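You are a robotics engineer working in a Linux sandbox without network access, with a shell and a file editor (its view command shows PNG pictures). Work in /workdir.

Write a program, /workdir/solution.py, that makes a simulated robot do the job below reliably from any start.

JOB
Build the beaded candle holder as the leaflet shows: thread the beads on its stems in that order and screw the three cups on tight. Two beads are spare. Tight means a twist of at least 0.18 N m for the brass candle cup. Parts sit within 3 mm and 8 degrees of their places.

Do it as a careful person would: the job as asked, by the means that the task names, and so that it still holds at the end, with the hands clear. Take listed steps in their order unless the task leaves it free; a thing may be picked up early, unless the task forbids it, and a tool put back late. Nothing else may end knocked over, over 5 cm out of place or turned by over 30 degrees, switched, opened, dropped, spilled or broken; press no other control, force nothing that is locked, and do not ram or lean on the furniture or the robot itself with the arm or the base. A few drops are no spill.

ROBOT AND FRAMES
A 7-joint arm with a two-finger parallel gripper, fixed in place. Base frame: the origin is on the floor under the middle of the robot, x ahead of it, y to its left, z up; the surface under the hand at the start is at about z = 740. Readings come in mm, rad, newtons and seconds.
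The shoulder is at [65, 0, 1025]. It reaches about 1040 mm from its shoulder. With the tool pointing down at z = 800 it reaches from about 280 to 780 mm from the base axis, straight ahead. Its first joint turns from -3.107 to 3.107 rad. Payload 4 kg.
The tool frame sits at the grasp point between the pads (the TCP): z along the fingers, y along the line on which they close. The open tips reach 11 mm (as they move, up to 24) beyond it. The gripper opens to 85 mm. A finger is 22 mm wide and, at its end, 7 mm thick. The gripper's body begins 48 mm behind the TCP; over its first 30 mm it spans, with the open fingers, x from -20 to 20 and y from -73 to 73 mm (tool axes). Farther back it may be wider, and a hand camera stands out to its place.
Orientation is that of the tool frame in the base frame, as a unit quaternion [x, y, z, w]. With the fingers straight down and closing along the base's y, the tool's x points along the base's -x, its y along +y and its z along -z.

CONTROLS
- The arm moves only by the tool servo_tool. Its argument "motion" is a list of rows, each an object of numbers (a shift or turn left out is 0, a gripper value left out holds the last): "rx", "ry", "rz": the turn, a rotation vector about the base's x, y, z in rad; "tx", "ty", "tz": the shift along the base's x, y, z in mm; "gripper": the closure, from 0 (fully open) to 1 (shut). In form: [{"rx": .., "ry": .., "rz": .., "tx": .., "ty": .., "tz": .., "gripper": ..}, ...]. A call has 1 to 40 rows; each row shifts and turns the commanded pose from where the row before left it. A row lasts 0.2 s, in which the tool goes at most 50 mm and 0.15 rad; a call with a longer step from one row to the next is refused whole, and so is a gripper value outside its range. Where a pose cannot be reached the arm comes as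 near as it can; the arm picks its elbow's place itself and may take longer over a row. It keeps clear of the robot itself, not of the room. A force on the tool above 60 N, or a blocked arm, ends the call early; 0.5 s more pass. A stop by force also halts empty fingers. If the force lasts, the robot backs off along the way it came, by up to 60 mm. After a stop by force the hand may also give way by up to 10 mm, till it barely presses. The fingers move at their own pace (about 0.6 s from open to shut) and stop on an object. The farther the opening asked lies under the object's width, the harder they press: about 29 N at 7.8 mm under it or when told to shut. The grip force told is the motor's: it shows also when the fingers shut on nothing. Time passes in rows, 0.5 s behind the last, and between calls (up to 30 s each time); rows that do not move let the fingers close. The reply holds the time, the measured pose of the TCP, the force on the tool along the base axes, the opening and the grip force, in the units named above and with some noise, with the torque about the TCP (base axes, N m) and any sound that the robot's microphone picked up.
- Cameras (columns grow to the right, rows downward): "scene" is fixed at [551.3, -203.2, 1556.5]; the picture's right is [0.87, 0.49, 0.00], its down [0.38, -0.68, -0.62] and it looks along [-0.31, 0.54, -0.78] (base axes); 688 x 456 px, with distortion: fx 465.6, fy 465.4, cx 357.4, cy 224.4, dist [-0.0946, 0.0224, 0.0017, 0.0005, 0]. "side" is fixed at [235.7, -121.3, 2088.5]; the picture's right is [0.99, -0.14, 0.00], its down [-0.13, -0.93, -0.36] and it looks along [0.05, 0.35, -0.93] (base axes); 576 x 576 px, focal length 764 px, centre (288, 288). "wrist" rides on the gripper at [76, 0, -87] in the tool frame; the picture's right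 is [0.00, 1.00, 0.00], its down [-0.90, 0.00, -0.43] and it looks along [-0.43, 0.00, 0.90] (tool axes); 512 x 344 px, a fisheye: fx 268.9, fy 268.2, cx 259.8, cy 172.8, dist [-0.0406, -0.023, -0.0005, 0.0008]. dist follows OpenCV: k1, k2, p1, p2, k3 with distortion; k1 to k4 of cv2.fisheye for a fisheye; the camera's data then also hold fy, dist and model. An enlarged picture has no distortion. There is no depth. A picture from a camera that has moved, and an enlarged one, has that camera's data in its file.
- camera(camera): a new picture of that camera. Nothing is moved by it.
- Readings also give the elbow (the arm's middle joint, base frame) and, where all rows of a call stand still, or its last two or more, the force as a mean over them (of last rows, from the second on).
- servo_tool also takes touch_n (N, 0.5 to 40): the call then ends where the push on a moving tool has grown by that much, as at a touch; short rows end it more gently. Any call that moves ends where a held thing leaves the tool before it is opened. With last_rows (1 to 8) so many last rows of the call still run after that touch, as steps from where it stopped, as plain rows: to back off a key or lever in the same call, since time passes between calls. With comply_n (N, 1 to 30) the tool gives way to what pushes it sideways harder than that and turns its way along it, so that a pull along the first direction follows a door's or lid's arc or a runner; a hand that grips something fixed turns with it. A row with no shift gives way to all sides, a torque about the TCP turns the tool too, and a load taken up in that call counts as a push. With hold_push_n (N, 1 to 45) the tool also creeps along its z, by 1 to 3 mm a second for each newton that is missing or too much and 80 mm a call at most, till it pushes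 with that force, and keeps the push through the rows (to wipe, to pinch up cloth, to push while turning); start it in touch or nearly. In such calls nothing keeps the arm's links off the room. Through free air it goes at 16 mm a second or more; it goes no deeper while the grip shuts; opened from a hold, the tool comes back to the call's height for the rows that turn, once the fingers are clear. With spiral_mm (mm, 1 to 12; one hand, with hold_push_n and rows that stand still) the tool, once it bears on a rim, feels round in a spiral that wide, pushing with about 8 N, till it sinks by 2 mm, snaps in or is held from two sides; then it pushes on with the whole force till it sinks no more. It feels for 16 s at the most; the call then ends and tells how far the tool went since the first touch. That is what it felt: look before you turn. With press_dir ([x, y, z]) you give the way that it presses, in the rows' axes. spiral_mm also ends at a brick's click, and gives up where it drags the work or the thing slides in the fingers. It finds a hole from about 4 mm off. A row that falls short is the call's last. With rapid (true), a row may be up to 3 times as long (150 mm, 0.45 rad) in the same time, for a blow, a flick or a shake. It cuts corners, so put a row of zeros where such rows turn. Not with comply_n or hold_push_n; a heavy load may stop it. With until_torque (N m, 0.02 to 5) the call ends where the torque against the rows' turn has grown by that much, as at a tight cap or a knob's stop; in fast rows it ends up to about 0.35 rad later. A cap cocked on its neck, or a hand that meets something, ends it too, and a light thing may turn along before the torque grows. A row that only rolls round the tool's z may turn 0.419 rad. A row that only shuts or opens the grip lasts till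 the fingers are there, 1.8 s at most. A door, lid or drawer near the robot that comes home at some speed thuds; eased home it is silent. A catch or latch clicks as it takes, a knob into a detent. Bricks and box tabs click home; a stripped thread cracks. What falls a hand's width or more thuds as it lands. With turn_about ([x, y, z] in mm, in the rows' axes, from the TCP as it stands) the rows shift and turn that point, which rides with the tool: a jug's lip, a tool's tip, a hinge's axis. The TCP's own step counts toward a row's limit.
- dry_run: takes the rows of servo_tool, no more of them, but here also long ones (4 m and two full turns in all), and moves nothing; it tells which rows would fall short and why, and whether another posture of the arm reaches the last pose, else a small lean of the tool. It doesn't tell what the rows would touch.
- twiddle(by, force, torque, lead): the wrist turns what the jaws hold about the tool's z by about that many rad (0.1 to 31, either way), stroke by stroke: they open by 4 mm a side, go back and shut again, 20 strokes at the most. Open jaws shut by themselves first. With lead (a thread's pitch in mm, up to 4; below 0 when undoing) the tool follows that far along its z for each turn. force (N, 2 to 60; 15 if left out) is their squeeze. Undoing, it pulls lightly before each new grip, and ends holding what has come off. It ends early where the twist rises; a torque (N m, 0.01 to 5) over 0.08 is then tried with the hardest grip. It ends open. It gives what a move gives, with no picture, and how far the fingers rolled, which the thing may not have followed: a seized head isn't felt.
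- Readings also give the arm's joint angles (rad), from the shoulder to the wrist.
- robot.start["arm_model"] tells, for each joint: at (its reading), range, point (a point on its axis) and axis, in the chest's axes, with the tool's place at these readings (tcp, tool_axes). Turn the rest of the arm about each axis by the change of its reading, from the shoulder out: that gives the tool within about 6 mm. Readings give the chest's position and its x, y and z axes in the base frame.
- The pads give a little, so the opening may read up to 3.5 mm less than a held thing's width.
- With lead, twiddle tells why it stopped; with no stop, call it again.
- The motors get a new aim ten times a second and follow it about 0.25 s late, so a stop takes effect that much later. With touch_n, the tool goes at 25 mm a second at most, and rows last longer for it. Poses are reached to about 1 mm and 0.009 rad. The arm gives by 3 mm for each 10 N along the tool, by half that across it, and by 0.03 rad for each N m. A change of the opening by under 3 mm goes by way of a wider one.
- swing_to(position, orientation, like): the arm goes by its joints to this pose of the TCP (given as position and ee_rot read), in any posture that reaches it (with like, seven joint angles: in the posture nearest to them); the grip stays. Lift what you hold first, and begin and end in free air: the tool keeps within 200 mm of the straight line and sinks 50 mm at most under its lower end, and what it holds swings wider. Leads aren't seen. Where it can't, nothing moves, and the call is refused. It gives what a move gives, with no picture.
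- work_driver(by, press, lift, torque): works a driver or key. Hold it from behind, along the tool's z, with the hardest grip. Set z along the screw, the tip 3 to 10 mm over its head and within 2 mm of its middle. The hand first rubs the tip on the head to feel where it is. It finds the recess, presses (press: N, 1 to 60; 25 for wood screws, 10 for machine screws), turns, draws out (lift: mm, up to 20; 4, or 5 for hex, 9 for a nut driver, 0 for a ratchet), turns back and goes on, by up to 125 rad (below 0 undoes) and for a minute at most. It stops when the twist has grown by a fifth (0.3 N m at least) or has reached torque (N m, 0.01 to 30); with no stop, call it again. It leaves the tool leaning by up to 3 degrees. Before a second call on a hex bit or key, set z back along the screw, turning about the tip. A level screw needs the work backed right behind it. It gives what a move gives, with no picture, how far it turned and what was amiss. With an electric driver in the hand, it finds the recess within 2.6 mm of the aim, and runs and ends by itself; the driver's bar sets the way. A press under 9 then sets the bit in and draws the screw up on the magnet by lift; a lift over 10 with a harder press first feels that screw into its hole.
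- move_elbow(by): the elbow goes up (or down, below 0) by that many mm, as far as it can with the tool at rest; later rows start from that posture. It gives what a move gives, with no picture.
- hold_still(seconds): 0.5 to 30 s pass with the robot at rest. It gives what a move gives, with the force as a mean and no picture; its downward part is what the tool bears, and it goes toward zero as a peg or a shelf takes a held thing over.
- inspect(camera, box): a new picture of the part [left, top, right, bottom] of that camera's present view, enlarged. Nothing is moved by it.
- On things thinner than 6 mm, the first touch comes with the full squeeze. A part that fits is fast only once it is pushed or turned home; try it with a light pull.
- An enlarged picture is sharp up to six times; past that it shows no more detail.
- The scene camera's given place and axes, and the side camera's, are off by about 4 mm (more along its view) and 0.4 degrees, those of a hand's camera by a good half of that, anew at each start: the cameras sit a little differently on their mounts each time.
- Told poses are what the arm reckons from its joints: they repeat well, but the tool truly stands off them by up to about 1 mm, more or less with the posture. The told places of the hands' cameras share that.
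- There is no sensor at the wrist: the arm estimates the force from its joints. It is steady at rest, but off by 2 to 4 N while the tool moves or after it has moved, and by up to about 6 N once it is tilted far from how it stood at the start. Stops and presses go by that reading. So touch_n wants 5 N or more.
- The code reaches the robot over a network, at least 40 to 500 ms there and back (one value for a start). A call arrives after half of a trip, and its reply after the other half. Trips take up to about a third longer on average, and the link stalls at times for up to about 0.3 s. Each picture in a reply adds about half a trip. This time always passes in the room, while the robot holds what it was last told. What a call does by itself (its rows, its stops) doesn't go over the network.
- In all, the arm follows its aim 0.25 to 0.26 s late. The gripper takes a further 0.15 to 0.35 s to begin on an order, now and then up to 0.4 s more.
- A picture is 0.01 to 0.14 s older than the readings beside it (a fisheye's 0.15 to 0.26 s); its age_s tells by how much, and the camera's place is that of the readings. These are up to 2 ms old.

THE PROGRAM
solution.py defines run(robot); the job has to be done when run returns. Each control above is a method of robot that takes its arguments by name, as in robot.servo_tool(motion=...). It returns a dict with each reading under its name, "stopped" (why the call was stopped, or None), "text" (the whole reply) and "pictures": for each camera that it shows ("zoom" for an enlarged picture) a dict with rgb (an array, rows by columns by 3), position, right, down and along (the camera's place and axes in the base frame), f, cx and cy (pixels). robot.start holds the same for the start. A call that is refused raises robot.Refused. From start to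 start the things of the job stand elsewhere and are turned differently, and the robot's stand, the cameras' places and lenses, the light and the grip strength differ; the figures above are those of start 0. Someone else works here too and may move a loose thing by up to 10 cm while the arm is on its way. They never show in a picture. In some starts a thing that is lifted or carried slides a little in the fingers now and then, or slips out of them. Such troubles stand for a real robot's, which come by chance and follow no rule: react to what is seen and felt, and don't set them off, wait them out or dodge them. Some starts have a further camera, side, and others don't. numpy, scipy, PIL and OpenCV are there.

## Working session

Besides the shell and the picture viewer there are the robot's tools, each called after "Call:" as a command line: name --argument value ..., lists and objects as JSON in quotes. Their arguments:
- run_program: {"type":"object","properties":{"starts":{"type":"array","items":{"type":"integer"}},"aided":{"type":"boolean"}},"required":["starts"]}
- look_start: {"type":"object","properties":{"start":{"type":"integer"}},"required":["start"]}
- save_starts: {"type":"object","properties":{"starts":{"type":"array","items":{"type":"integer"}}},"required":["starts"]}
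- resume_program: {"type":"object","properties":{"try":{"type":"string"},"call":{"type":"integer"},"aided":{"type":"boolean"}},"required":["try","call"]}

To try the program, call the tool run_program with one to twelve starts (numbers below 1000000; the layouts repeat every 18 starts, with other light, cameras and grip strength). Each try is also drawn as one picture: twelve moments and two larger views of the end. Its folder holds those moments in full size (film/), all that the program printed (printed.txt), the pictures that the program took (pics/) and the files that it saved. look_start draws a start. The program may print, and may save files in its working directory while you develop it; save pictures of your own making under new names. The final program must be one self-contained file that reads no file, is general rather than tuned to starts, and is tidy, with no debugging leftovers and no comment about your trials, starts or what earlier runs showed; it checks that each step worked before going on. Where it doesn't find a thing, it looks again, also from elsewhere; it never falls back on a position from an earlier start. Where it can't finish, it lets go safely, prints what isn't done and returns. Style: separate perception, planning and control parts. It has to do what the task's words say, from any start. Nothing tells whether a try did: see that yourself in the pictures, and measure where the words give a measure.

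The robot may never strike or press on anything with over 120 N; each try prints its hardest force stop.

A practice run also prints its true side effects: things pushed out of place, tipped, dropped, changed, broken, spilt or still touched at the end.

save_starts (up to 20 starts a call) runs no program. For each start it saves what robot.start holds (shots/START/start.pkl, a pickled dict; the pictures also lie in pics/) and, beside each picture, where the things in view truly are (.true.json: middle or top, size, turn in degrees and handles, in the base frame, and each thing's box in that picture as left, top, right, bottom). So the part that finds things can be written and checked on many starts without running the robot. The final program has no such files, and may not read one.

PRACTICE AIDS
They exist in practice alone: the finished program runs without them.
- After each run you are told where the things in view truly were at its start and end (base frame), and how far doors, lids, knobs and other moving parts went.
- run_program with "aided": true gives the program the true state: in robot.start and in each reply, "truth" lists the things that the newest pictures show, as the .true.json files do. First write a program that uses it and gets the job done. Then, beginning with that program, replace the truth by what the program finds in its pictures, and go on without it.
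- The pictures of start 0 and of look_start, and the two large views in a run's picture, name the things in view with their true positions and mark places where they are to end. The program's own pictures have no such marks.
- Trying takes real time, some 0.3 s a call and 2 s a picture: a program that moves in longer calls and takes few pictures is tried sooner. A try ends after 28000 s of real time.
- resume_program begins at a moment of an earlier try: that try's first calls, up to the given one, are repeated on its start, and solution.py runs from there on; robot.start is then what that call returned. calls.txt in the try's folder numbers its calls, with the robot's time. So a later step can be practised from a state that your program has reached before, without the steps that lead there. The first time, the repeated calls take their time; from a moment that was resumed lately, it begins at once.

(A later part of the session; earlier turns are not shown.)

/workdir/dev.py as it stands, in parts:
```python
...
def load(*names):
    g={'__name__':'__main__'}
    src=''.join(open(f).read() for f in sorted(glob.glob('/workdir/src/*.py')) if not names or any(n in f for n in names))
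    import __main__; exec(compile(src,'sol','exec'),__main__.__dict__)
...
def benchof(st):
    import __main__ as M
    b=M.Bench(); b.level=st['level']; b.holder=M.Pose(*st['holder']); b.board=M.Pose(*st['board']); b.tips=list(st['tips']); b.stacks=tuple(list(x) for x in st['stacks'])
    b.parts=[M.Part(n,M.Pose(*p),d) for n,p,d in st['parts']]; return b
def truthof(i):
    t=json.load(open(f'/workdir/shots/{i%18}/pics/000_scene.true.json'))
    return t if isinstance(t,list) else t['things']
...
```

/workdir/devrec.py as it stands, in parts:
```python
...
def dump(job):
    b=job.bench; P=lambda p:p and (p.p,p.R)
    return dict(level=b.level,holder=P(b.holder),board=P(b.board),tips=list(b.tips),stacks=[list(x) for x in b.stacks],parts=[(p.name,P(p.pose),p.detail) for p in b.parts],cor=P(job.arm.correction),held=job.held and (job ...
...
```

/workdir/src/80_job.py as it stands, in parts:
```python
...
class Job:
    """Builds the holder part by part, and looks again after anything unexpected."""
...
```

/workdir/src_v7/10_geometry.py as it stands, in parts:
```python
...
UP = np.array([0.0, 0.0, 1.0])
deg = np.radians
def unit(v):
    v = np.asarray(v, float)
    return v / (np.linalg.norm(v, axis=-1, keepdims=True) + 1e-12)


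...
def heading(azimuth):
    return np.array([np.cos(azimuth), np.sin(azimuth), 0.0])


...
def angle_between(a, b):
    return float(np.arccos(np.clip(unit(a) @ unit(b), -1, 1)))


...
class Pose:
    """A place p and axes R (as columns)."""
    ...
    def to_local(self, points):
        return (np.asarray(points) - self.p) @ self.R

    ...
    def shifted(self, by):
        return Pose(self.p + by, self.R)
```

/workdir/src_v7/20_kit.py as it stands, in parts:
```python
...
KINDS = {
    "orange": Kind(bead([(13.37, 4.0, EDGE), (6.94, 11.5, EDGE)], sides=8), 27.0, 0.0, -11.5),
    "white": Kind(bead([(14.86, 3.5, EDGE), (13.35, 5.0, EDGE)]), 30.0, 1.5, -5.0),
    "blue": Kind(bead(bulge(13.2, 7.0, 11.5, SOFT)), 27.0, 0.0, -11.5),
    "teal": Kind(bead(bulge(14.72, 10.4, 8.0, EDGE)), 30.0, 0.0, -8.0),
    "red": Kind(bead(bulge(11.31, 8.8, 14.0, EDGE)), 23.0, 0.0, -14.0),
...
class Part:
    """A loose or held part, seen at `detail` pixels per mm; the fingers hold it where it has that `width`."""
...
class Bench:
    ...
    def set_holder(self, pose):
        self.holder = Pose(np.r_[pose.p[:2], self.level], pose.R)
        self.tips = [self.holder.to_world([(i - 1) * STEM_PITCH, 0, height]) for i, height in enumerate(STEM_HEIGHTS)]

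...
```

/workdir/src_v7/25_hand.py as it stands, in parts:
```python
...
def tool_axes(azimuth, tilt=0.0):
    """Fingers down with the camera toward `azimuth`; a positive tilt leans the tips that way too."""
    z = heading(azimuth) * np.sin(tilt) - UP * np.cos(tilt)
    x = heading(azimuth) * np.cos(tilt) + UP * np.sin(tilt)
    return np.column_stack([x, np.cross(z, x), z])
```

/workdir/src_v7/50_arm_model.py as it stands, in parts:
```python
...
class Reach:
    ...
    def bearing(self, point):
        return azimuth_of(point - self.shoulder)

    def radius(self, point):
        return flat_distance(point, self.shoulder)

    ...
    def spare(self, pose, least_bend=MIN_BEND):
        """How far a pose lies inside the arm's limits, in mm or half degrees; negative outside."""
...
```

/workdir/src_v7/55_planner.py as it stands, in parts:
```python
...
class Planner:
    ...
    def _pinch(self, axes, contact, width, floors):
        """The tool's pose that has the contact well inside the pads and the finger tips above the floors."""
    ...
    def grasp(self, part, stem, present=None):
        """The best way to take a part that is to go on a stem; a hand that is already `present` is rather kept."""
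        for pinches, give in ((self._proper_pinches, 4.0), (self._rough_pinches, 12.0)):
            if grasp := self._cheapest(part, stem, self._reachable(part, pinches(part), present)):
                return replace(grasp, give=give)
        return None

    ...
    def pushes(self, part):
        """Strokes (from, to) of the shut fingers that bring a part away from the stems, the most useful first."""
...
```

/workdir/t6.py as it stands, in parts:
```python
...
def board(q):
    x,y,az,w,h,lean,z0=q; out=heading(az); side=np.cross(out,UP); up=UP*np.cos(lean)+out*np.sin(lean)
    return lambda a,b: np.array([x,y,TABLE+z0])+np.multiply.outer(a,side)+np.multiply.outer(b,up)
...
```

```bash
cd /workdir; cat src/20_kit.py src/25_hand.py; cat exp.py; cat build.sh
```

```text
# ======================================================================================
# The kit
# ======================================================================================

BORE = 2.5


class Shape:
    """A turned solid about its own z axis.

    The profile lists (radius, height, mark) from the bottom round the outside to the top.
    The mark tells how that ring shows in a picture: not by itself (SMOOTH), as an edge
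    (CREASE) or as the edge of a dark hole (HOLE).
    """
    SMOOTH, CREASE, HOLE = 0, 1, 2

    def __init__(self, profile, sides=40, hollow=False):
        self.profile = np.array(profile, float)
        self.sides, self.hollow, self.faceted = sides, hollow, sides < 12
        r, z, mark = self.profile.T
        self.radius, self.low, self.high = r.max(), z.min(), z.max()
        self.height = self.high - self.low
        angles = (np.arange(sides) + 0.5) * 2 * np.pi / sides
        grid = np.stack([np.outer(r, np.cos(angles)), np.outer(r, np.sin(angles)), np.outer(z, np.ones(sides))], -1)
        self.corners = grid.reshape(-1, 3)
        onward = np.roll(grid, -1, 1)
        normals = unit(np.cross(onward[:-1] - grid[:-1] + onward[1:] - grid[1:], grid[1:] - grid[:-1]))
        rings = [(grid[i], onward[i], normals[i - 1], normals[i], mark[i]) for i in range(1, len(r) - 1)]
        ribs = [(grid[i], grid[i + 1], np.roll(normals[i], 1, 0), normals[i],
                 self.CREASE if self.faceted and r[i] != r[i + 1] and z[i] != z[i + 1] and min(r[i:i + 2]) > 4
                 else self.SMOOTH) for i in range(len(r) - 1)]
        rows = []
        for start, end, left, right, kind in rings + ribs:
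            pieces = max(1, round(np.linalg.norm(end[0] - start[0]) / 1.5))
            for share in (np.arange(pieces) + 0.5) / pieces:
                rows.append(np.column_stack([start + share * (end - start), unit(end - start), left, right,
                                             np.full(sides, kind),
                                             np.linalg.norm(end - start, axis=1) / pieces]))
        rows = np.vstack(rows)
        self.points, self.tangents, self.left, self.right = np.split(rows[:, :12], 4, axis=1)
        self.marks, self.lengths = rows[:, 12], rows[:, 13]
        self.section = np.zeros((int(self.height * 5) + 3, int(self.radius * 5) + 3), np.uint8)
        outline = np.vstack([[0, z[0]], self.profile[:, :2], [0, z[-1]]]) - [0, self.low]
        cv2.fillPoly(self.section, [np.round(outline * 5 + [0, 1]).astype(np.int32)], 1)
        self.section = cv2.erode(self.section, np.ones((3, 3), np.uint8))

    def contains(self, points):
        row = np.clip(np.round((points[..., 2] - self.low) * 5 + 1), 0, self.section.shape[0] - 1)
        col = np.clip(np.round(np.hypot(points[..., 0], points[..., 1]) * 5), 0, self.section.shape[1] - 1)
        return self.section[row.astype(int), col.astype(int)] > 0

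    def reach(self, pose, direction):
        """How far the solid extends from its middle in a direction."""
        return float((self.corners @ (pose.R.T @ direction)).max())


def bead(side, sides=40):
    """A bead from the upper half of its side, listed from the waist to the top face."""
    top = side[-1][1]
    upper = side + [(BORE + 1, top, Shape.CREASE), (BORE, top - 1, Shape.HOLE), (BORE, top - 3, Shape.SMOOTH)]
    lower = [(r, -z, mark) for r, z, mark in reversed(upper) if z > 0]
    return Shape(lower + upper, sides)


def bulge(waist, face, top, mark):
    """A side that runs in a circular arc from the waist to the edge of the top face."""
    arc = ((waist - face) ** 2 + top ** 2) / (2 * (waist - face))
    angles = np.linspace(0, np.arcsin(min(1.0, top / arc)), 7)[:-1]
    return [(waist - arc * (1 - np.cos(a)), arc * np.sin(a), Shape.SMOOTH) for a in angles] + [(face, top, mark)]


@dataclass(frozen=True)
class Kind:
    """A sort of part. Along its axis, the pads take it at `hold` and the finger tips stay above `floor`."""
    shape: Shape
    width: float
    hold: float
    floor: float

    @property
    def ball(self):
        return float(np.linalg.norm(self.shape.corners, axis=1).max())


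SOFT, EDGE = Shape.SMOOTH, Shape.CREASE
KINDS = {
    "orange": Kind(bead([(13.37, 4.0, EDGE), (6.94, 11.5, EDGE)], sides=8), 27.0, 0.0, -11.5),
    "white": Kind(bead([(14.86, 3.5, EDGE), (13.35, 5.0, EDGE)]), 30.0, 1.5, -5.0),
    "blue": Kind(bead(bulge(13.2, 7.0, 11.5, SOFT)), 27.0, 0.0, -11.5),
    "teal": Kind(bead(bulge(14.72, 10.4, 8.0, EDGE)), 30.0, 0.0, -8.0),
    "red": Kind(bead(bulge(11.31, 8.8, 14.0, EDGE)), 23.0, 0.0, -14.0),
    "black": Kind(bead([(12.88, 8.5, EDGE), (11.4, 10.0, EDGE)]), 26.0, 0.0, -10.0),
    "green": Kind(bead(bulge(13.2, 7.0, 11.5, SOFT)), 27.0, 0.0, -11.5),
    "pink": Kind(bead(bulge(14.72, 10.4, 8.0, EDGE)), 30.0, 0.0, -8.0),
    "cup": Kind(Shape([(2.5, -17, SOFT), (2.5, -19, SOFT), (11.65, -19, SOFT), (11.65, -17, SOFT), (7.4, -9, SOFT),
                       (7.4, -8, SOFT), (22.85, -4.2, EDGE), (22.85, -3.0, EDGE), (13.3, -5.6, EDGE), (13.3, 17, SOFT),
                       (14.45, 19, EDGE), (11.8, 19, EDGE), (11.0, -5, SOFT), (0.01, -5, SOFT)], hollow=True),
                28.0, 17.0, -2.0),
}
CUP_NUT = Kind(KINDS["cup"].shape, 23.3, -18.0, -7.0)
STEM_TIP = Shape([(2, -20, SOFT), (2, -12.1, EDGE), (2, -1.05, EDGE), (1, 0, EDGE), (0.01, 0, SOFT)], sides=24)

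# The leaflet's steps: what goes on the left, middle and right stem. The green and the pink bead are spare.
STEPS = [("orange", "black", "orange"),
         ("white", "white", "white"),
         ("blue", "red", "blue"),
         ("teal", "teal", "teal"),
         ("red", "orange", "red"),
         (None, "blue", None),
         ("cup", "cup", "cup")]
STEM_NAMES = ("left", "middle", "right")

# Colours as logarithms of red over green and of green over blue. Hues are angles about grey in that plane:
# the middle and half width in degrees, then the least saturation. The brass cups have the orange beads' hue.
GREY, WOOD = np.array([0.04, 0.08]), np.array([0.17, 0.37])
HUES = {"red": (20, 22, 0.4), "orange": (70, 16, 0.47), "green": (138, 22, 0.25), "teal": (183, 20, 0.25),
        "blue": (256, 25, 0.2), "pink": (-18, 20, 0.15)}

TABLE, MAT = 740.0, 5.0
WORK_AREA = (610.0, 290.0)
FOOT = (256.0, 77.0, 26.0)
STEM_PITCH, STEM_HEIGHTS, COLLAR_HEIGHT = 85.0, (140.0, 160.0, 140.0), 30.0
THREAD_PITCH, THREAD_TURN, CUP_LEAD_IN, TIGHT = 0.7, 25.0, 8.0, 0.18
BOARD, BOARD_LEAN = (420.0, 297.0), deg(30)
BOARD_PANEL = (9.0, 192.0, 16.0, 70.0)


@dataclass(eq=False)
class Part:
    """A loose or held part, seen at `detail` pixels per mm; the fingers hold it where it has that `width`."""
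    name: str
    pose: Pose
    detail: float = 0.0
    votes: dict = field(default_factory=dict)
    failures: int = 0
    width: float = 0.0

    @property
    def kind(self):
        return KINDS[self.name]

    @property
    def is_sure(self):
        return self.votes.get(self.name, 0.0) > 0.5


def end_toward(direction, name, pose):
    """A bead is the same from both ends: the same pose with its axis toward that side. A cup's pose stays."""
    if name != "cup" and pose.axis @ direction < 0:
        return Pose(pose.p, pose.R @ turn([np.pi, 0, 0]))
    return pose


def grid(xs, ys, height=0.0):
    x, y = np.meshgrid(xs, ys)
    return np.stack([x, y, np.full(x.shape, height)], -1)


def balls_at(points, radius):
    points = np.reshape(points, (-1, 3))
    return np.column_stack([points, np.full(len(points), radius)])


class Bench:
    """What is known to stand on the table.

    The holder's frame lies on the table, with x along the row of stems and y away from the robot.
    """

    def __init__(self):
        self.level = TABLE
        self.holder = self.board = None
        self.tips = []
        self.stacks = ([], [], [])
        self.parts = []
        self.spots = {}
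        self.grey = GREY

    def set_holder(self, pose):
        self.holder = Pose(np.r_[pose.p[:2], self.level], pose.R)
        self.tips = [self.holder.to_world([(i - 1) * STEM_PITCH, 0, height]) for i, height in enumerate(STEM_HEIGHTS)]

    def stack_top(self, stem, count=None):
        filled = sum(KINDS[name].shape.height for name in self.stacks[stem][:count])
        return self.tips[stem][2] - STEM_HEIGHTS[stem] + COLLAR_HEIGHT + filled

    def seat(self, stem, index=-1):
        """The place of one part of a stack; of the last one, unless another is named."""
        height = KINDS[self.stacks[stem][index]].shape.height
        return Pose(np.r_[self.tips[stem][:2], self.stack_top(stem, index) + height / 2])

    def top_part(self, stem):
        """The shape and place of the last part of a stack, as a list that is empty for a bare stem."""
        return [(KINDS[name].shape, self.seat(stem)) for name in self.stacks[stem][-1:]]

    def on_foot(self, points, margin=0.0):
        return (np.abs(self.holder.to_local(points)[..., :2]) < np.array(FOOT[:2]) / 2 + margin).all(-1)

    def nearest_wall(self, point):
        """A point and the outward normal of the foot's side that is nearest to a point."""
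        local, half = self.holder.to_local(point)[:2], np.array(FOOT[:2]) / 2
        side = int(np.argmax(np.abs(local) - half))
        normal = self.holder.R[:, side] * np.sign(local[side])
        return self.holder.p + normal * half[side], normal

    def note_spots(self, points):
        """Remember bare points of the table that lie among the parts, and so not near its edge."""
        corners = [part.pose.p[:2] for part in self.parts] + [tip[:2] for tip in self.tips]
        hull = cv2.convexHull(np.array(corners, np.float32))
        for point in points:
            if cv2.pointPolygonTest(hull, point[:2].tolist(), True) > 20:
                self.spots[tuple(point[:2] // 30)] = point

    def in_work_area(self, points):
        return (np.abs(self.holder.to_local(points)[..., :2]) < WORK_AREA).all(-1)

    def behind_board(self, eye, points):
        """Whether each point lies behind the leaflet's board, or is hidden by it from the eye."""
        start, ends = self.board.to_local(eye), self.board.to_local(points) - [0, 0, 6]
        crossing = start + (ends - start) * (start[2] / (start[2] - ends[..., 2:] + 1e-9))
        hidden = (np.abs(crossing[..., 0]) < BOARD[0] / 2 + 8) & (crossing[..., 1] < BOARD[1] + 8)
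        return (ends[..., 2] < 0) & (hidden | (np.abs(ends[..., 0]) < BOARD[0] / 2 + 8))

    def stem_balls(self, stem):
        tip = self.tips[stem]
        top = self.stack_top(stem, 0)
        balls = [balls_at([tip - UP * down for down in np.arange(1, tip[2] - top, 5)], 3.0),
                 balls_at(np.r_[tip[:2], top - 10], 13.0)]
        balls += [balls_at(self.seat(stem, i).p, KINDS[name].ball + 1) for i, name in enumerate(self.stacks[stem])]
        return np.vstack(balls)

    def board_balls(self):
        if self.board is None:
            return np.zeros((0, 4))
        face = grid(np.linspace(-1, 1, 18) * (BOARD[0] / 2 - 8), np.linspace(8, BOARD[1] - 8, 13), -9.0)
        return balls_at(self.board.to_world(face), 20.0)

    def foot_balls(self):
        """Large balls that fill the top of the foot, and small ones that line its edge."""
        length, width, height = FOOT
        inner = grid(np.linspace(-1, 1, 25) * (length / 2 - 8), np.linspace(-1, 1, 7) * (width / 2 - 8), height - 8)
        rim = grid(np.linspace(-1, 1, 51) * (length / 2 - 2), np.linspace(-1, 1, 16) * (width / 2 - 2), height - 2)
        rim = np.vstack([rim[0], rim[-1], rim[:, 0], rim[:, -1]])
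        return np.vstack([balls_at(self.holder.to_world(inner), 8.0), balls_at(self.holder.to_world(rim), 2.5)])

    def without(self, part):
        """The same bench less one loose part."""
        bench = copy.copy(self)
        bench.parts = [other for other in self.parts if other is not part]
        return bench

    def balls(self):
        """Everything that stands on the table, as balls (x, y, z, radius)."""
        if self.holder is None:
            return np.zeros((0, 4))
        loose = [balls_at(part.pose.p, part.kind.ball + 1.5) for part in self.parts]
        return np.vstack([self.foot_balls(), self.board_balls(), *loose, *map(self.stem_balls, range(3))])


class Hand:
    """The gripper, its camera and the wrist as boxes in the tool frame."""

    def __init__(self, pose, opening):
        self.pose = pose
        half, tip = opening / 2, self.tip(opening)
        finger = [(11, half, half + 7.5, tip - 38, tip),
                  (11, half, half + 13, tip - 38, tip - 17),
                  (13.5, half + 4, half + 22, tip - 46, tip - 29),
                  (19.5, half - 3, min(half + 36, 73), tip - 62, tip - 40),
                  (19.5, 7, min(half + 56, 73), -95, tip - 58)]
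        boxes = [(-x, x, *sorted((side * y0, side * y1)), z0, z1) for x, y0, y1, z0, z1 in finger for side in (-1, 1)]
        self.fingers = len(boxes)
        boxes += [(-20, 20, -40, 40, -80, -48),
                  (-39, 39, -43, 43, -140, -78),
                  (-47, 47, -47, 47, -360, -135),
                  (-58, -30, -22, 22, -138, -80),
                  (62, 104, -16, 16, -122, -79),
                  (30, 98, -47, 47, -195, -115)]
        boxes = np.array(boxes, float).reshape(-1, 3, 2)
        self.lows, self.highs = boxes[..., 0], boxes[..., 1]

    @staticmethod
    def tip(opening):
        """How far the finger tips reach beyond the TCP."""
        return 24.0 - 57.0 + np.sqrt(57.0 ** 2 - (opening / 2 - 6.2) ** 2)

    def hides(self, eye, points, margin=0.7):
        """Whether a finger lies between the eye and each point."""
        start, ray = self.pose.to_local(eye), (points - eye) @ self.pose.R + 1e-9
        hidden = np.zeros(points.shape[:-1], bool)
        for low, high in zip(self.lows[:self.fingers + 1] - margin, self.highs[:self.fingers + 1] + margin):
            a, b = (low - start) / ray, (high - start) / ray
            enter, leave = np.minimum(a, b).max(-1), np.maximum(a, b).min(-1)
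            hidden |= (enter < leave) & (enter < 1) & (leave > 0)
        return hidden

    def distances(self, points):
        """Distance from each point to the hand."""
        local = self.pose.to_local(points)[:, None]
        return np.linalg.norm(np.maximum(np.maximum(self.lows - local, local - self.highs), 0), axis=-1).min(1)

    def wireframes(self, margin):
        """Points on and in each box that the hand camera can see."""
        shares = np.array(list(itertools.product(np.linspace(0, 1, 4), repeat=3)))
        return [self.pose.to_world(low - margin + shares * (high - low + 2 * margin))
                for low, high in zip(self.lows[:self.fingers + 2], self.highs[:self.fingers + 2])]

    def bottoms(self):
        """Height of the lowest corner of each box."""
        rise = self.pose.R[2]
        return self.pose.p[2] + np.minimum(self.lows * rise, self.highs * rise).sum(1)


def tool_axes(azimuth, tilt=0.0):
    """Fingers down with the camera toward `azimuth`; a positive tilt leans the tips that way too."""
    z = heading(azimuth) * np.sin(tilt) - UP * np.cos(tilt)
    x = heading(azimuth) * np.cos(tilt) + UP * np.sin(tilt)
    return np.column_stack([x, np.cross(z, x), z])
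def run(robot):
    j,robot=devjob(robot)
    try:
        try:
            if STATE:
                done=[0,0,0]
                for step,stem in itertools.product(STEPS,(0,2,1)):
                    if not step[stem]: continue
                    done[stem]+=1
                    if done[stem]>len(j.bench.stacks[stem]):
                        print('==',step[stem],stem,'call',robot.n); j.mount(step[stem],stem)
                    if step[stem]=='cup' and stem not in j.tight: j.tighten(stem)
            else: j.build()
        except Trouble as t: print('CANNOT GO ON',t)
        j.withdraw(); print('LEFT',j.left_to_do(),'parts',[(p.name,p.pose.p) for p in j.bench.parts])
        if j.bench.holder is not None:
            robot.tag='end'; v=j.arm.look_at_room(); uv=v.project(j.bench.holder.p+UP*90).astype(int)
            robot.inspect(camera='scene',box=[int(x) for x in np.clip([uv[0]-90,uv[1]-75,uv[0]+90,uv[1]+75],0,[688,456,688,456])])
    except Exception: traceback.print_exc(file=sys.stdout)
    robot.save()
#!/bin/sh
# ./build.sh exp.py  -> dev build ;  ./build.sh -> final
cd /workdir; if [ -n "$1" ]; then cat src/*.py devrec.py "$@" > solution.py; else cat src/*.py | grep -v "^ *print('" > solution.py; fi
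python3 -c "import solution" && wc -l solution.py
```

```bash
cd /workdir; cat src/70_control.py; ls shots/5 shots/5/pics; python3 - <<'E'
import json
t=json.load(open('/workdir/shots/5/pics/000_scene.true.json'))
t=t if isinstance(t,list) else t['things']
for x in t: print({k:v for k,v in x.items() if k!='box'})
E
```

```text
# ======================================================================================
# Control
# ======================================================================================

class Trouble(Exception):
    """A step did not go as planned; unless that is final, the job looks again and tries anew."""

    def __init__(self, reason, final=False):
        super().__init__(reason)
        self.final = final


class Arm:
    """Moves the tool, works the fingers and takes pictures."""
    FULL_OPENING = 85.0
    STROKE, WRENCH_STEP = 2.1, 0.08

    def __init__(self, robot):
        self.robot, self.reach = robot, Reach(robot.start)
        self.note(robot.start, steady=False)
        self.lens = robot.start["pictures"]["wrist"]
        self.mount = self.pose.inverse() @ View(self.lens).told
        self.correction = Pose(np.zeros(3))
        self.unwound = False

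    def call(self, control, **arguments):
        try:
            return getattr(self.robot, control)(**arguments)
        except self.robot.Refused as refusal:
            raise Trouble(f"{control} was refused: {refusal}") from refusal

    def note(self, reply, steady=True):
        """Take in a reply. Rows count from the commanded pose, so that is tracked beside the measured one."""
        self.reply = reply
        self.pose = Pose(np.array(reply["position"], float), Rotation.from_quat(reply["ee_rot"]).as_matrix())
        self.opening = float(reply["opening"])
        if steady and not reply["stopped"] and self.miss(self.command) < 2.5:
            lag = Rotation.from_matrix(self.pose.R @ self.command.R.T).as_rotvec()
            self.command = Pose(self.command.p + 0.1 * (self.pose.p - self.command.p), turn(0.1 * lag) @ self.command.R)
        else:
            self.command = self.pose
        return reply

    def miss(self, goal):
        """Distance from a goal, a degree counting as much as a millimetre."""
        angle = Rotation.from_matrix(self.pose.R @ goal.R.T).magnitude()
        return max(float(np.linalg.norm(self.pose.p - goal.p)), float(np.degrees(angle)))

    @staticmethod
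    def row(a, b):
        values = np.r_[b.p - a.p, Rotation.from_matrix(b.R @ a.R.T).as_rotvec()]
        return dict(zip(("tx", "ty", "tz", "rx", "ry", "rz"), map(float, values)))

    def steps(self, goals, pace):
        """Poses 0.2 s apart that ease in and out of each goal."""
        poses = [self.command]
        for goal in goals:
            at, length, angle = self.reach.between(poses[-1], goal)
            for count in itertools.count(1):
                ramp = np.minimum(np.minimum(np.arange(1, count + 1), np.arange(count, 0, -1)) * 0.34, 1.0)
                if ramp.sum() >= max(length / pace, angle / 0.14):
                    break
            poses += [at(s) for s in np.cumsum(ramp) / ramp.sum()]
        return poses

    def follow(self, goals, opening=None, pace=45.0, rest=0, **options):
        """Go through the goals in turn. Returns why the move was stopped, or None."""
        poses = self.steps(goals, pace)
        poses += [poses[-1]] * rest
        for first in range(0, len(poses) - 1, 40):
            stretch = [self.command] + poses[first + 1:first + 41]
            rows = [self.row(a, b) for a, b in zip(stretch, stretch[1:])]
            if opening is not None:
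                rows[0]["gripper"] = self.closure(opening)
            self.command = stretch[-1]
            stopped = self.note(self.call("servo_tool", motion=rows, **options))["stopped"]
            if stopped:
                return stopped
            if self.miss(stretch[-1]) > 5:
                return "the arm fell short"
        return None

    def go(self, *goals, **options):
        stopped = self.follow(goals, **options)
        if stopped:
            raise Trouble(stopped)

    def feel_toward(self, goal, pace, force=6.0):
        """Move gently until the goal or a touch. Returns whether the move ended early."""
        stopped = self.follow([goal], pace=pace, rest=1, touch_n=force)
        if "left the tool" in (stopped or ""):
            raise Trouble(stopped)
        return stopped is not None

    def closure(self, opening):
        return float(np.clip(1 - opening / self.FULL_OPENING, 0, 1))

    def grip(self, opening):
        self.note(self.call("servo_tool", motion=[{"gripper": self.closure(opening)}]))

    def is_twisted(self):
        """Whether the wrist has flipped over, or a joint along the arm is near its end."""
        joints = self.reply["joint angles"]
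        return joints[5] < 0 or abs(joints[4]) > 1.7 or abs(joints[2]) > 2.0 or abs(joints[6]) > 2.9

    def unwind(self, goal):
        """Swing to a pose in the plain elbow-up posture, from which all of the table is in reach."""
        bearing = self.reach.bearing(goal.p)
        like = [bearing, 0.3, 0.0, 1.4, 0.0, 1.4, float(self.reach.facing(goal) - bearing)]
        with contextlib.suppress(Trouble):
            self.note(self.call("swing_to", position=goal.p.tolist(), like=like,
                                orientation=Rotation.from_matrix(goal.R).as_quat().tolist()), steady=False)
            self.unwound = True

    def raise_elbow(self):
        """The elbow creeps sideways as the tool turns. Bring it back up, short of the top, where it would jerk."""
        sag = self.reach.elbow(self.pose)[2] - self.reply["elbow"][2]
        if sag > 25:
            print('   elbow',round(sag))
            reply = self.call("move_elbow", by=float(sag - 12))
            if np.linalg.norm(reply["position"] - self.pose.p) > 2:
                reply = self.call("hold_still", seconds=1.0)
            self.note(reply)

    def pause(self):
        self.note(self.call("hold_still", seconds=0.5), steady=False)

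    def roll(self, angle):
        """Turn the tool about the upright. Returns the twist that it then feels against screwing on."""
        count = max(3, int(abs(angle) / 0.15) + 1)
        return self.note(self.call("servo_tool", motion=[{"rz": angle / count}] * count), steady=False)["moment"][2]

    def loosen_grip(self):
        if self.reply["grasp_force"] > 5:
            self.grip(self.opening + 14)

    def centre_wrist(self):
        self.loosen_grip()
        self.roll(-self.reply["joint angles"][6])

    def spin(self, angle, torque):
        """Screw what stands between the fingers on by that angle, or back, and end open with the wrist centred.

        The strokes are short, since the elbow swings out and the hand strays when the wrist nears its end.
        Returns how far the fingers rolled, and whether the twist rose before that.
        """
        start, way, rolled = self.pose.p, float(np.sign(angle)), 0.0
        strokes = int(abs(angle) / self.STROKE) + 1
        if abs(self.reply["joint angles"][6]) > 0.7:
            self.centre_wrist()
        for _ in range(strokes):
            reply = self.call("twiddle", by=angle / strokes, force=15, torque=torque, lead=way * THREAD_PITCH)
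            self.note(reply, steady=False)
            rolled += abs(reply.get("fingers rolled", angle / strokes))
            if flat_distance(start, self.pose.p) > 5:
                self.loosen_grip()
                raise Trouble("the hand has strayed from the cup")
            self.centre_wrist()
            if reply["stopped"] or reply["grasp_force"] > 5:
                break
        return way * rolled, "twist" in (reply["stopped"] or "")

    def wrench(self, aim):
        """Turn on with the hardest grip until the twist reaches the aim or the pads slip. Returns the twist.

        Single readings scatter and hold the wrist's own friction, so they are averaged and set against a free turn.
        """
        opening, twists = self.opening, []
        self.roll(1.4)
        idle = [self.roll(-self.WRENCH_STEP) for _ in range(7)][1:]
        self.grip(0.0)
        while len(twists) < 16 and (len(twists) < 8 or np.mean(twists[-6:]) - np.mean(idle) < aim):
            twists.append(self.roll(-self.WRENCH_STEP))
        print('   wrench',self.opening,self.reply['grasp_force'],end=' ')
        self.grip(opening)
        idle += [self.roll(-self.WRENCH_STEP) for _ in range(6)]
        print('idle',np.array(idle),'twists',np.array(twists))
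        return float(max(np.mean(twists[-6:]), np.mean(twists[-12:])) - np.mean(idle))

    def _view(self, picture):
        return View(picture, self.correction, Hand(self.pose, self.opening))

    def look(self):
        return self._view(self.call("camera", camera="wrist")["pictures"]["wrist"])

    def look_at_room(self):
        return View(self.call("camera", camera="scene")["pictures"]["scene"])

    def look_closely(self, points, margin):
        """An enlarged picture of the points with so many mm around them."""
        points = np.atleast_2d(points)
        lens = View(self.lens)
        lens.camera = self.pose @ self.mount @ self.correction
        uv = lens.project(points)
        pads = np.array([[margin * lens.scale(p)] for p in points])
        low, high = (uv - pads).min(0), (uv + pads).max(0)
        half = float(np.clip((high - low).max() / 2, 40, lens.size.min() / 2))
        middle = np.clip((low + high) / 2, half, lens.size - half)
        box = [int(v) for v in np.r_[middle - half, middle + half]]
        return self._view(self.call("inspect", camera="wrist", box=box)["pictures"]["zoom"])
shots/5:
pics
start.pkl

shots/5/pics:
000_scene.json
000_scene.png
000_scene.true.json
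000_side.json
000_side.png
000_side.true.json
000_wrist.json
000_wrist.png
000_wrist.true.json
{'name': 'orange bicone bead', 'centre': [622.0, 393.0, 751.0], 'size': [27.0, 27.0, 23.0], 'yaw': 11.0, 'tilt': 0, 'foot_top_z': [740.0, 763.0]}
{'name': 'white disc bead', 'centre': [187.0, 756.0, 745.0], 'size': [30.0, 30.0, 10.0], 'yaw': -29.0, 'tilt': 0, 'foot_top_z': [740.0, 750.0]}
{'name': 'blue round bead', 'centre': [291.0, 372.0, 751.0], 'size': [27.0, 27.0, 23.0], 'yaw': -147.0, 'tilt': 0, 'foot_top_z': [740.0, 763.0]}
{'name': 'teal wheel bead', 'centre': [175.0, 565.0, 753.0], 'size': [30.0, 30.0, 16.0], 'yaw': -159.0, 'tilt': 0, 'foot_top_z': [745.0, 761.0]}
{'name': 'red barrel bead', 'centre': [372.0, 144.0, 754.0], 'size': [23.0, 23.0, 28.0], 'yaw': 155.0, 'tilt': 0, 'foot_top_z': [740.0, 768.0]}
{'name': 'black drum bead', 'centre': [50.0, 454.0, 750.0], 'size': [26.0, 26.0, 20.0], 'yaw': -151.0, 'tilt': 0, 'foot_top_z': [740.0, 760.0]}
{'name': 'white disc bead', 'centre': [511.0, 247.0, 750.0], 'size': [30.0, 30.0, 10.0], 'yaw': -55.0, 'tilt': 0, 'foot_top_z': [745.0, 755.0]}
{'name': 'red barrel bead', 'centre': [23.0, 531.0, 751.0], 'size': [23.0, 23.0, 28.0], 'yaw': 124.0, 'tilt': 95, 'foot_top_z': [734.0, 769.0]}
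{'name': 'teal wheel bead', 'centre': [726.0, 300.0, 748.0], 'size': [30.0, 30.0, 16.0], 'yaw': -104.0, 'tilt': 0, 'foot_top_z': [740.0, 756.0]}
{'name': 'orange bicone bead', 'centre': [-4.0, 644.0, 751.0], 'size': [27.0, 27.0, 23.0], 'yaw': -4.0, 'tilt': 0, 'foot_top_z': [740.0, 763.0]}
{'name': 'blue round bead', 'centre': [105.0, 629.0, 756.0], 'size': [27.0, 27.0, 23.0], 'yaw': 81.0, 'tilt': 0, 'foot_top_z': [745.0, 768.0]}
{'name': 'orange bicone bead', 'centre': [666.0, 103.0, 751.0], 'size': [27.0, 27.0, 23.0], 'yaw': 12.0, 'tilt': 0, 'foot_top_z': [740.0, 763.0]}
{'name': 'white disc bead', 'centre': [489.0, 69.0, 748.0], 'size': [30.0, 30.0, 10.0], 'yaw': -59.0, 'tilt': 12, 'foot_top_z': [739.0, 756.0]}
{'name': 'blue round bead', 'centre': [517.0, 399.0, 751.0], 'size': [27.0, 27.0, 23.0], 'yaw': -49.0, 'tilt': 0, 'foot_top_z': [740.0, 763.0]}
{'name': 'teal wheel bead', 'centre': [630.0, 291.0, 748.0], 'size': [30.0, 30.0, 16.0], 'yaw': 55.0, 'tilt': 0, 'foot_top_z': [740.0, 756.0]}
{'name': 'red barrel bead', 'centre': [327.0, 181.0, 754.0], 'size': [23.0, 23.0, 28.0], 'yaw': 174.0, 'tilt': 0, 'foot_top_z': [740.0, 768.0]}
```

```bash
cd /workdir; cat > t_far.py <<'E'
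from dev import *
load()
start=pickle.load(open('shots/5/start.pkl','rb'))
class R: pass
r=R(); r.start=start; j=Job(r)
b=j.bench
x=unit(np.array([428-308,378-498,0.])); b.set_holder(Pose(np.array([368,438,740.]),np.column_stack([x,np.cross(UP,x),UP])))
P=j.planner; RC=P.reach
print(RC.shoulder,RC.upper,RC.fore,RC.hand)
bear=RC.bearing(np.array([183,846,745.]))
for rad in (760,780,800,820,840,854,870,890,910,930):
    out=[]
    for name in ('white','teal','orange','red','cup'):
        p=RC.shoulder+heading(bear)*rad; p[2]=740+KINDS[name].shape.height/2
        part=Part(name,Pose(p),5.0,{name:1}); b.parts=[part]
        g=P.grasp(part,1)
        out.append(f"{name}:"+('--' if g is None else '%.0f/%.0f/g%d'%(np.degrees(angle_between(g.pose.axis,-UP)),g.cost,g.give)))
    print(rad,out)
p=np.array([183,846,745.]); part=Part('white',Pose(p),5.0,{'white':1}); b.parts=[part]
for t in range(0,66,4):
    ax=tool_axes(bear,deg(t))
    tool,f=P._pinch(ax,p+UP*1.5,30,[(UP*740,UP)])
    pose=tool or Pose(p-ax[:,2]*18,ax)
    print(t,'%.2f'%f, tool is not None, '%.1f %.1f'%(RC.spare(pose),RC.spare(pose.shifted(-50*pose.axis))))
for s,e in itertools.islice(P.pushes(part),4): print(s.p,e.p-s.p,s.axis)
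E
python3 t_far.py
```

```text
[  60.2    0.1 1024.9] 420.7835072813573 314.4203237705858 309.5013731795063
760 ['white:10/2/g4', 'teal:10/1/g4', 'orange:10/1/g4', 'red:10/1/g4', 'cup:10/9/g4']
780 ['white:15/2/g4', 'teal:15/2/g4', 'orange:15/1/g4', 'red:15/1/g4', 'cup:15/9/g4']
800 ['white:21/3/g4', 'teal:21/3/g4', 'orange:21/2/g4', 'red:21/2/g4', 'cup:21/9/g4']
820 ['white:21/4/g4', 'teal:21/3/g4', 'orange:21/2/g4', 'red:21/2/g4', 'cup:21/10/g4']
840 ['white:--', 'teal:28/4/g4', 'orange:28/3/g4', 'red:28/3/g4', 'cup:28/10/g4']
854 ['white:--', 'teal:28/4/g4', 'orange:28/3/g4', 'red:28/3/g4', 'cup:28/10/g4']
870 ['white:--', 'teal:36/5/g4', 'orange:36/4/g4', 'red:36/4/g4', 'cup:36/11/g4']
890 ['white:--', 'teal:36/5/g4', 'orange:36/4/g4', 'red:36/4/g4', 'cup:36/11/g4']
910 ['white:--', 'teal:43/6/g4', 'orange:43/5/g4', 'red:43/5/g4', 'cup:43/12/g4']
930 ['white:--', 'teal:43/7/g4', 'orange:43/6/g4', 'red:43/6/g4', 'cup:43/13/g4']
0 2.72 True -135.0 -139.4
4 2.32 True -112.1 -113.1
8 2.09 True -89.1 -86.6
12 1.71 True -67.1 -61.1
16 1.32 True -45.4 -35.7
20 1.10 True -26.0 -12.6
24 0.91 True -5.2 12.0
28 0.91 True 16.0 37.0
32 0.74 True 36.6 35.1
36 0.74 True 19.9 15.6
40 0.69 True 2.3 -2.7
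44 0.69 True -14.9 -20.8
48 0.55 True -24.4 -17.4
52 0.55 True -8.2 -0.1
56 0.55 True 7.4 16.8
60 0.55 True 22.5 33.3
64 0.55 True 37.1 49.3
[197.6  815.35 769.89] [-48.08  48.08   0.  ] [ 0.19  0.49 -0.85]
[207.48 826.68 769.89] [-65.68  17.6    0.  ] [ 0.19  0.49 -0.85]
[184.92 812.61 768.69] [-17.6   65.68   0.  ] [ 0.15  0.55 -0.82]
[197.6  815.35 769.89] [-33.94  33.94   0.  ] [ 0.19  0.49 -0.85]
```

```bash
cd /workdir; nproc; cat devrec.py; ls -d runs/*/ | while read d; do [ -f $d/states.pkl ] && echo -n "$(basename $d) "; done
```

```text
2

import sys, pickle, time, base64, zlib, traceback
STATE=None
class Rec:
    def __init__(s,robot):
        s._r=robot; s.start=robot.start; s.Refused=robot.Refused; s.log=[]; s.last=robot.start; s.tag=''; s.n=0; s.state=lambda:None; s.states={}
    def __getattr__(s,k):
        f=getattr(s._r,k)
        def g(**a):
            s.states[s.n]=s.state()
            s.n+=1
            r=f(**a)
            if 'position' in r: s.last=r
            if r.get('stopped') or r.get('heard') or k=='twiddle': print(f'   [{s.n} {k} t={r["time"]}]',r.get('stopped'),'|',r.get('heard'),'|',r['position'],r['wrist_force'],r['opening'],r.get('fingers rolled',''))
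            for c,p in r.get('pictures',{}).items():
                p=dict(p); p['rgb']=cv2.imencode('.jpg',np.ascontiguousarray(p['rgb'][...,::-1]),[1,95,cv2.IMWRITE_JPEG_SAMPLING_FACTOR,cv2.IMWRITE_JPEG_SAMPLING_FACTOR_444])[1].ravel()
                s.log.append(dict(pic=p,cam=c,tag=s.tag,n=s.n,truth=r.get('truth'),state=s.state(),reply={k:v for k,v in s.last.items() if k not in('pictures','truth','arm_model','text')}))
            return r
        return g
    def save(s):
        start={k:v for k,v in s.start.items() if k!='truth'}; start['pictures']={'wrist':start['pictures']['wrist']}
        s.states['start']=start; s.states[s.n]=s.state()
        pickle.dump(s.log,open('log.pkl','wb')); pickle.dump(s.states,open('states.pkl','wb')); sys.stdout.flush()
def dump(job):
    b=job.bench; P=lambda p:p and (p.p,p.R)
    return dict(level=b.level,holder=P(b.holder),board=P(b.board),tips=list(b.tips),stacks=[list(x) for x in b.stacks],parts=[(p.name,P(p.pose),p.detail) for p in b.parts],cor=P(job.arm.correction),held=job.held and (job.held.name,P(job.held.pose)),grey=b.grey,spots=np.array(list(b.spots.values()),np.float32),tight=set(job.tight))
def devjob(robot):
    sys.stdout=open('log.txt','w',buffering=1); robot=Rec(robot); np.set_printoptions(precision=2,suppress=True,linewidth=200,floatmode='fixed')
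    if STATE: robot.start,st=pickle.loads(zlib.decompress(base64.b64decode(STATE)))
    j=Job(robot); robot.state=lambda:dump(j)
    if STATE:
        b=j.bench; b.holder=Pose(*st['holder']); b.board=Pose(*st['board']); b.tips=list(st['tips']); b.stacks=tuple(st['stacks'])
        b.parts=[Part(n,Pose(*p),d,{n:1.}) for n,p,d in st['parts']]; j.arm.correction=Pose(*st['cor']); j.arm.unwound=j.calibrated=True
        b.grey=st.get('grey',GREY); b.spots={tuple(p[:2]//30):p.astype(float) for p in st.get('spots',[])}; j.tight=st.get('tight',set())
        j.held=st['held'] and Part(st['held'][0],Pose(*st['held'][1]),width=KINDS[st['held'][0]].width)
        j.arm.note(robot.hold_still(seconds=.5),steady=False)
    return j,robot
027_start26 028_start26 029_start26 030_start21 030_start29 030_start32 031_start29 032_start38 032_start40 032_start41 032_start42 032_start45 032_start51 033_start45 033_start54 033_start55 033_start61 033_start62 033_start64 033_start66 033_start67 033_start70 033_start71 034_start54 035_start54 036_start101 036_start104 036_start74 036_start75 036_start76 036_start77 036_start78 036_start83 036_start86 036_start87 037_start104 044_start86 045_start108 045_start109 045_start110 045_start111 045_start112 045_start113 045_start114 045_start115 045_start116 045_start117 046_start116 047_start18 047_start19 047_start20 047_start21 047_start22 047_start23 047_start24 047_start25 048_start18 048_start19 048_start20 048_start21 048_start22 048_start23 048_start24 048_start25 049_start18 049_start19 049_start20 049_start21 049_start23 049_start25 050_start18 050_start21 050_start25 050_start26 050_start27 050_start28 050_start29 050_start30 051_start19 051_start20 051_start21 051_start25 051_start26 051_start28 051_start29 052_start20 
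```

```bash
cd /workdir; cat > mk_layouts.py <<'E'
from dev import *
import os
L={}
for d in sorted(glob.glob('runs/0[3-5]*_start*'),reverse=True):
    k=int(d.split('start')[1])%18
    if k in L or not os.path.exists(d+'/states.pkl'): continue
    S=pickle.load(open(d+'/states.pkl','rb'))
    c=[n for n in S if n!='start' and S[n] and S[n]['held'] is None and not any(S[n]['stacks']) and len(S[n]['parts'])>=21]
    if c: L[k]=(S['start'],S[c[0]],d)
print(sorted(L)); pickle.dump(L,open('layouts.pkl','wb'))
E
python3 mk_layouts.py
cat > t_moved.py <<'E'
from dev import *
load()
L=pickle.load(open('layouts.pkl','rb'))
class R: pass
ks=[k for k in sorted(L) if k%2==int(sys.argv[1])]
for k in ks:
    start,st,d=L[k]; r=R(); r.start=start; j=Job(r); b=benchof(st); j.bench=j.planner.bench=b; P=j.planner; RC=P.reach
    rs=[RC.radius(p.pose.p) for p in b.parts]
    loc=np.array([b.holder.to_local(p.pose.p) for p in b.parts])
    print('layout',k,'radius %.0f..%.0f'%(min(rs),max(rs)),'local',loc.min(0)[:2].round(),loc.max(0)[:2].round(),'board',b.holder.to_local(b.board.p).round(),
          [(p.name,round(RC.radius(p.pose.p))) for p in b.parts if not 380<RC.radius(p.pose.p)<720])
E
python3 t_moved.py 0; python3 t_moved.py 1
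```

```text
[0, 1, 2, 3, 4, 5, 6, 7, 8, 9, 10, 11, 12, 13, 14, 15, 16, 17]
layout 0 radius 339..783 local [-364. -215.] [459.  99.] board [-55. 157.   6.] [('black', 722), ('pink', 783), ('white', 356), ('red', 339)]
layout 2 radius 325..749 local [-440. -200.] [433. 135.] board [-73. 182.   6.] [('blue', 724), ('pink', 749), ('teal', 748), ('orange', 726), ('teal', 325), ('cup', 334)]
layout 4 radius 468..851 local [-401. -160.] [456.  96.] board [127. 172.   6.] [('white', 808), ('pink', 851), ('blue', 727), ('orange', 726), ('orange', 731), ('teal', 738), ('red', 771)]
layout 6 radius 309..860 local [-468. -207.] [422. 150.] board [-102.  181.    6.] [('pink', 734), ('black', 746), ('white', 377), ('red', 309), ('blue', 369), ('blue', 860)]
layout 8 radius 381..807 local [-462. -202.] [461. 189.] board [-134.  210.    6.] [('orange', 807), ('pink', 760), ('teal', 767), ('black', 789), ('white', 786)]
layout 10 radius 374..815 local [-390. -260.] [428. 129.] board [  6. 179.   6.] [('white', 768), ('teal', 723), ('pink', 815), ('blue', 745), ('red', 374)]
layout 12 radius 308..716 local [-334. -235.] [461. 136.] board [-129.  171.    6.] [('black', 361), ('cup', 313), ('orange', 308)]
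layout 14 radius 332..876 local [-364. -207.] [421. 226.] board [-59. 231.   6.] [('teal', 734), ('black', 745), ('pink', 831), ('blue', 833), ('white', 835), ('white', 876), ('blue', 360), ('white', 352), ('cup', 332)]
layout 16 radius 332..709 local [-446. -261.] [464. 139.] board [126. 174.   6.] [('black', 379), ('orange', 332), ('teal', 348), ('blue', 342)]
layout 1 radius 350..714 local [-460. -205.] [433. 163.] board [-97. 178.   6.] [('cup', 379), ('blue', 350), ('teal', 361)]
layout 3 radius 322..915 local [-339. -212.] [370. 175.] board [ 76. 174.   6.] [('blue', 915), ('pink', 862), ('blue', 735), ('white', 734), ('white', 322)]
layout 5 radius 322..769 local [-409. -216.] [447. 156.] board [-64. 183.   6.] [('white', 769), ('red', 344), ('red', 322), ('teal', 731)]
layout 7 radius 450..820 local [-442. -204.] [425. 117.] board [ 61. 175.   6.] [('white', 746), ('orange', 781), ('pink', 820), ('teal', 778), ('red', 723), ('blue', 750), ('orange', 797)]
layout 9 radius 371..762 local [-385. -262.] [462. 124.] board [-48. 181.   6.] [('white', 748), ('pink', 762), ('cup', 726), ('orange', 371)]
layout 11 radius 324..862 local [-441. -221.] [440. 216.] board [ 99. 156.   6.] [('cup', 724), ('cup', 359), ('white', 342), ('orange', 324), ('orange', 862)]
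layout 13 radius 370..795 local [-462. -225.] [414. 129.] board [ 26. 187.   6.] [('pink', 730), ('blue', 744), ('teal', 795), ('blue', 370), ('red', 740)]
layout 15 radius 329..839 local [-438. -210.] [466. 198.] board [-59. 187.   6.] [('red', 839), ('orange', 364), ('orange', 329), ('white', 332), ('red', 376), ('blue', 369), ('orange', 731)]
layout 17 radius 335..808 local [-478. -204.] [476. 121.] board [ 31. 191.   6.] [('white', 784), ('orange', 748), ('blue', 808), ('pink', 724), ('cup', 341), ('blue', 335), ('teal', 347)]
```

```bash
cd /workdir; cat > t14.py <<'E'
from dev import *
load()
L=pickle.load(open('layouts.pkl','rb'))
class R: pass
start,st,d=L[14]; r=R(); r.start=start; j=Job(r); b=benchof(st); j.bench=j.planner.bench=b; P=j.planner; RC=P.reach
print(d,RC.shoulder,RC.hand)
for p in b.parts:
    if p.name=='white':
        g=P.grasp(p,1); print(p.pose.p,RC.radius(p.pose.p), g and (np.degrees(angle_between(g.pose.axis,-UP)),g.cost))
print([ (x['name'],x['centre']) for x in truthof(14) if 'white' in x['name']])
for k in L: print(k,L[k][0]['chest position'],L[k][2])
E
python3 t14.py; grep -A6 "== white" runs/036_start104/log.txt | cut -c1-170 | head -50
```

```text
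runs/036_start86 [  60.     0.2 1024.7] 309.50008077543373
[339.95 787.12 746.5 ] 835.2367962873036 None
[278.94 848.14 746.5 ] 875.7463876860743 None
[142.23 433.38 746.5 ] 440.9145220360155 (np.float64(0.00016206414022627367), np.float64(0.1699960251037015))
[285.87 328.08 746.5 ] 398.15000022397777 (np.float64(0.00016206414022627367), np.float64(0.17570780063282898))
[385.53 134.87 746.5 ] 352.2836820964992 (np.float64(0.00016206414022627367), np.float64(0.48844014528934837))
[141.47 622.99 746.5 ] 628.0946826850638 (np.float64(0.00016206414022627367), np.float64(0.2335185066936556))
[('white disc bead', [142.0, 433.0, 745.0]), ('white disc bead', [383.0, 137.0, 745.0]), ('white disc bead', [288.0, 329.0, 745.0])]
11 [-0.2, 0.1, 1024.8] runs/051_start29
10 [0.1, 0.0, 1024.7] runs/051_start28
8 [-0.0, 0.1, 1024.8] runs/051_start26
7 [-0.0, -0.2, 1024.7] runs/051_start25
3 [-0.1, 0.2, 1024.8] runs/051_start21
2 [-0.0, -0.2, 1024.8] runs/051_start20
1 [0.0, 0.0, 1024.7] runs/051_start19
12 [0.0, 0.0, 1024.8] runs/050_start30
9 [0.0, 0.0, 1024.8] runs/050_start27
0 [-0.1, 0.1, 1024.8] runs/050_start18
5 [-0.2, -0.1, 1024.9] runs/049_start23
6 [0.1, 0.0, 1024.8] runs/048_start24
4 [0.1, 0.2, 1024.8] runs/048_start22
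15 [0.2, 0.1, 1024.8] runs/036_start87
14 [-0.0, 0.2, 1024.7] runs/036_start86
17 [0.1, -0.1, 1024.8] runs/033_start71
16 [0.1, 0.1, 1024.8] runs/033_start70
13 [-0.1, 0.1, 1024.7] runs/033_start67
== white 0 call 101
   loose white [288.21 329.63 746.27] tilt 0 sup 0.82 hole 0.80 share 1.00 height 1.2
   grasp cost 0.3 tilt 0 swivel -0
   grip 29.7 29.0 [ 0.45  0.17 -0.62]
   held [ 0.28  0.46 18.36] [ 0.00  0.00 -1.00] moved 1.6 0deg sup 0.83 hole 0.82 share 0.90
   held [ 0.11  0.91 18.57] [ 0.00 -0.00 -1.00] moved 0.5 0deg sup 0.79 hole 0.84 share 0.90
   tip [ 0.15 -0.37  0.00] sup 0.66 share 1.00 tilt 0 depth 52
--
== white 2 call 119
   loose white [143.06 433.22 746.55] tilt 0 sup 0.82 hole 0.81 share 1.00 height 1.5
   grasp cost 0.2 tilt 0 swivel 0
   grip 29.7 29.5 [ 0.29 -0.05 -0.22]
   held [ 0.46  0.45 19.05] [ 0.00 -0.01 -1.00] moved 1.2 0deg sup 0.80 hole 0.74 share 0.89
   held [ 1.23  0.20 18.59] [ 0.00 -0.00 -1.00] moved 0.9 0deg sup 0.82 hole 0.82 share 0.86
   tip [-0.17  0.11  0.00] sup 0.72 share 1.00 tilt 0 depth 52
--
== white 1 call 137
   loose white [384.05 137.11 746.25] tilt 0 sup 0.82 hole 0.81 share 1.00 height 1.2
   grasp cost 0.6 tilt 0 swivel 0
   grip 30.0 29.4 [ 0.12 -0.45 -0.72]
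   held [ 0.58  0.24 18.91] [ 0.00  0.00 -1.00] moved 0.9 0deg sup 0.76 hole 0.79 share 0.88
   held [ 0.18  0.55 18.43] [ 0.00  0.00 -1.00] moved 0.7 0deg sup 0.79 hole 0.80 share 0.92
   tip [-0.08 -0.31  0.00] sup 0.75 share 1.00 tilt 0 depth 52
```

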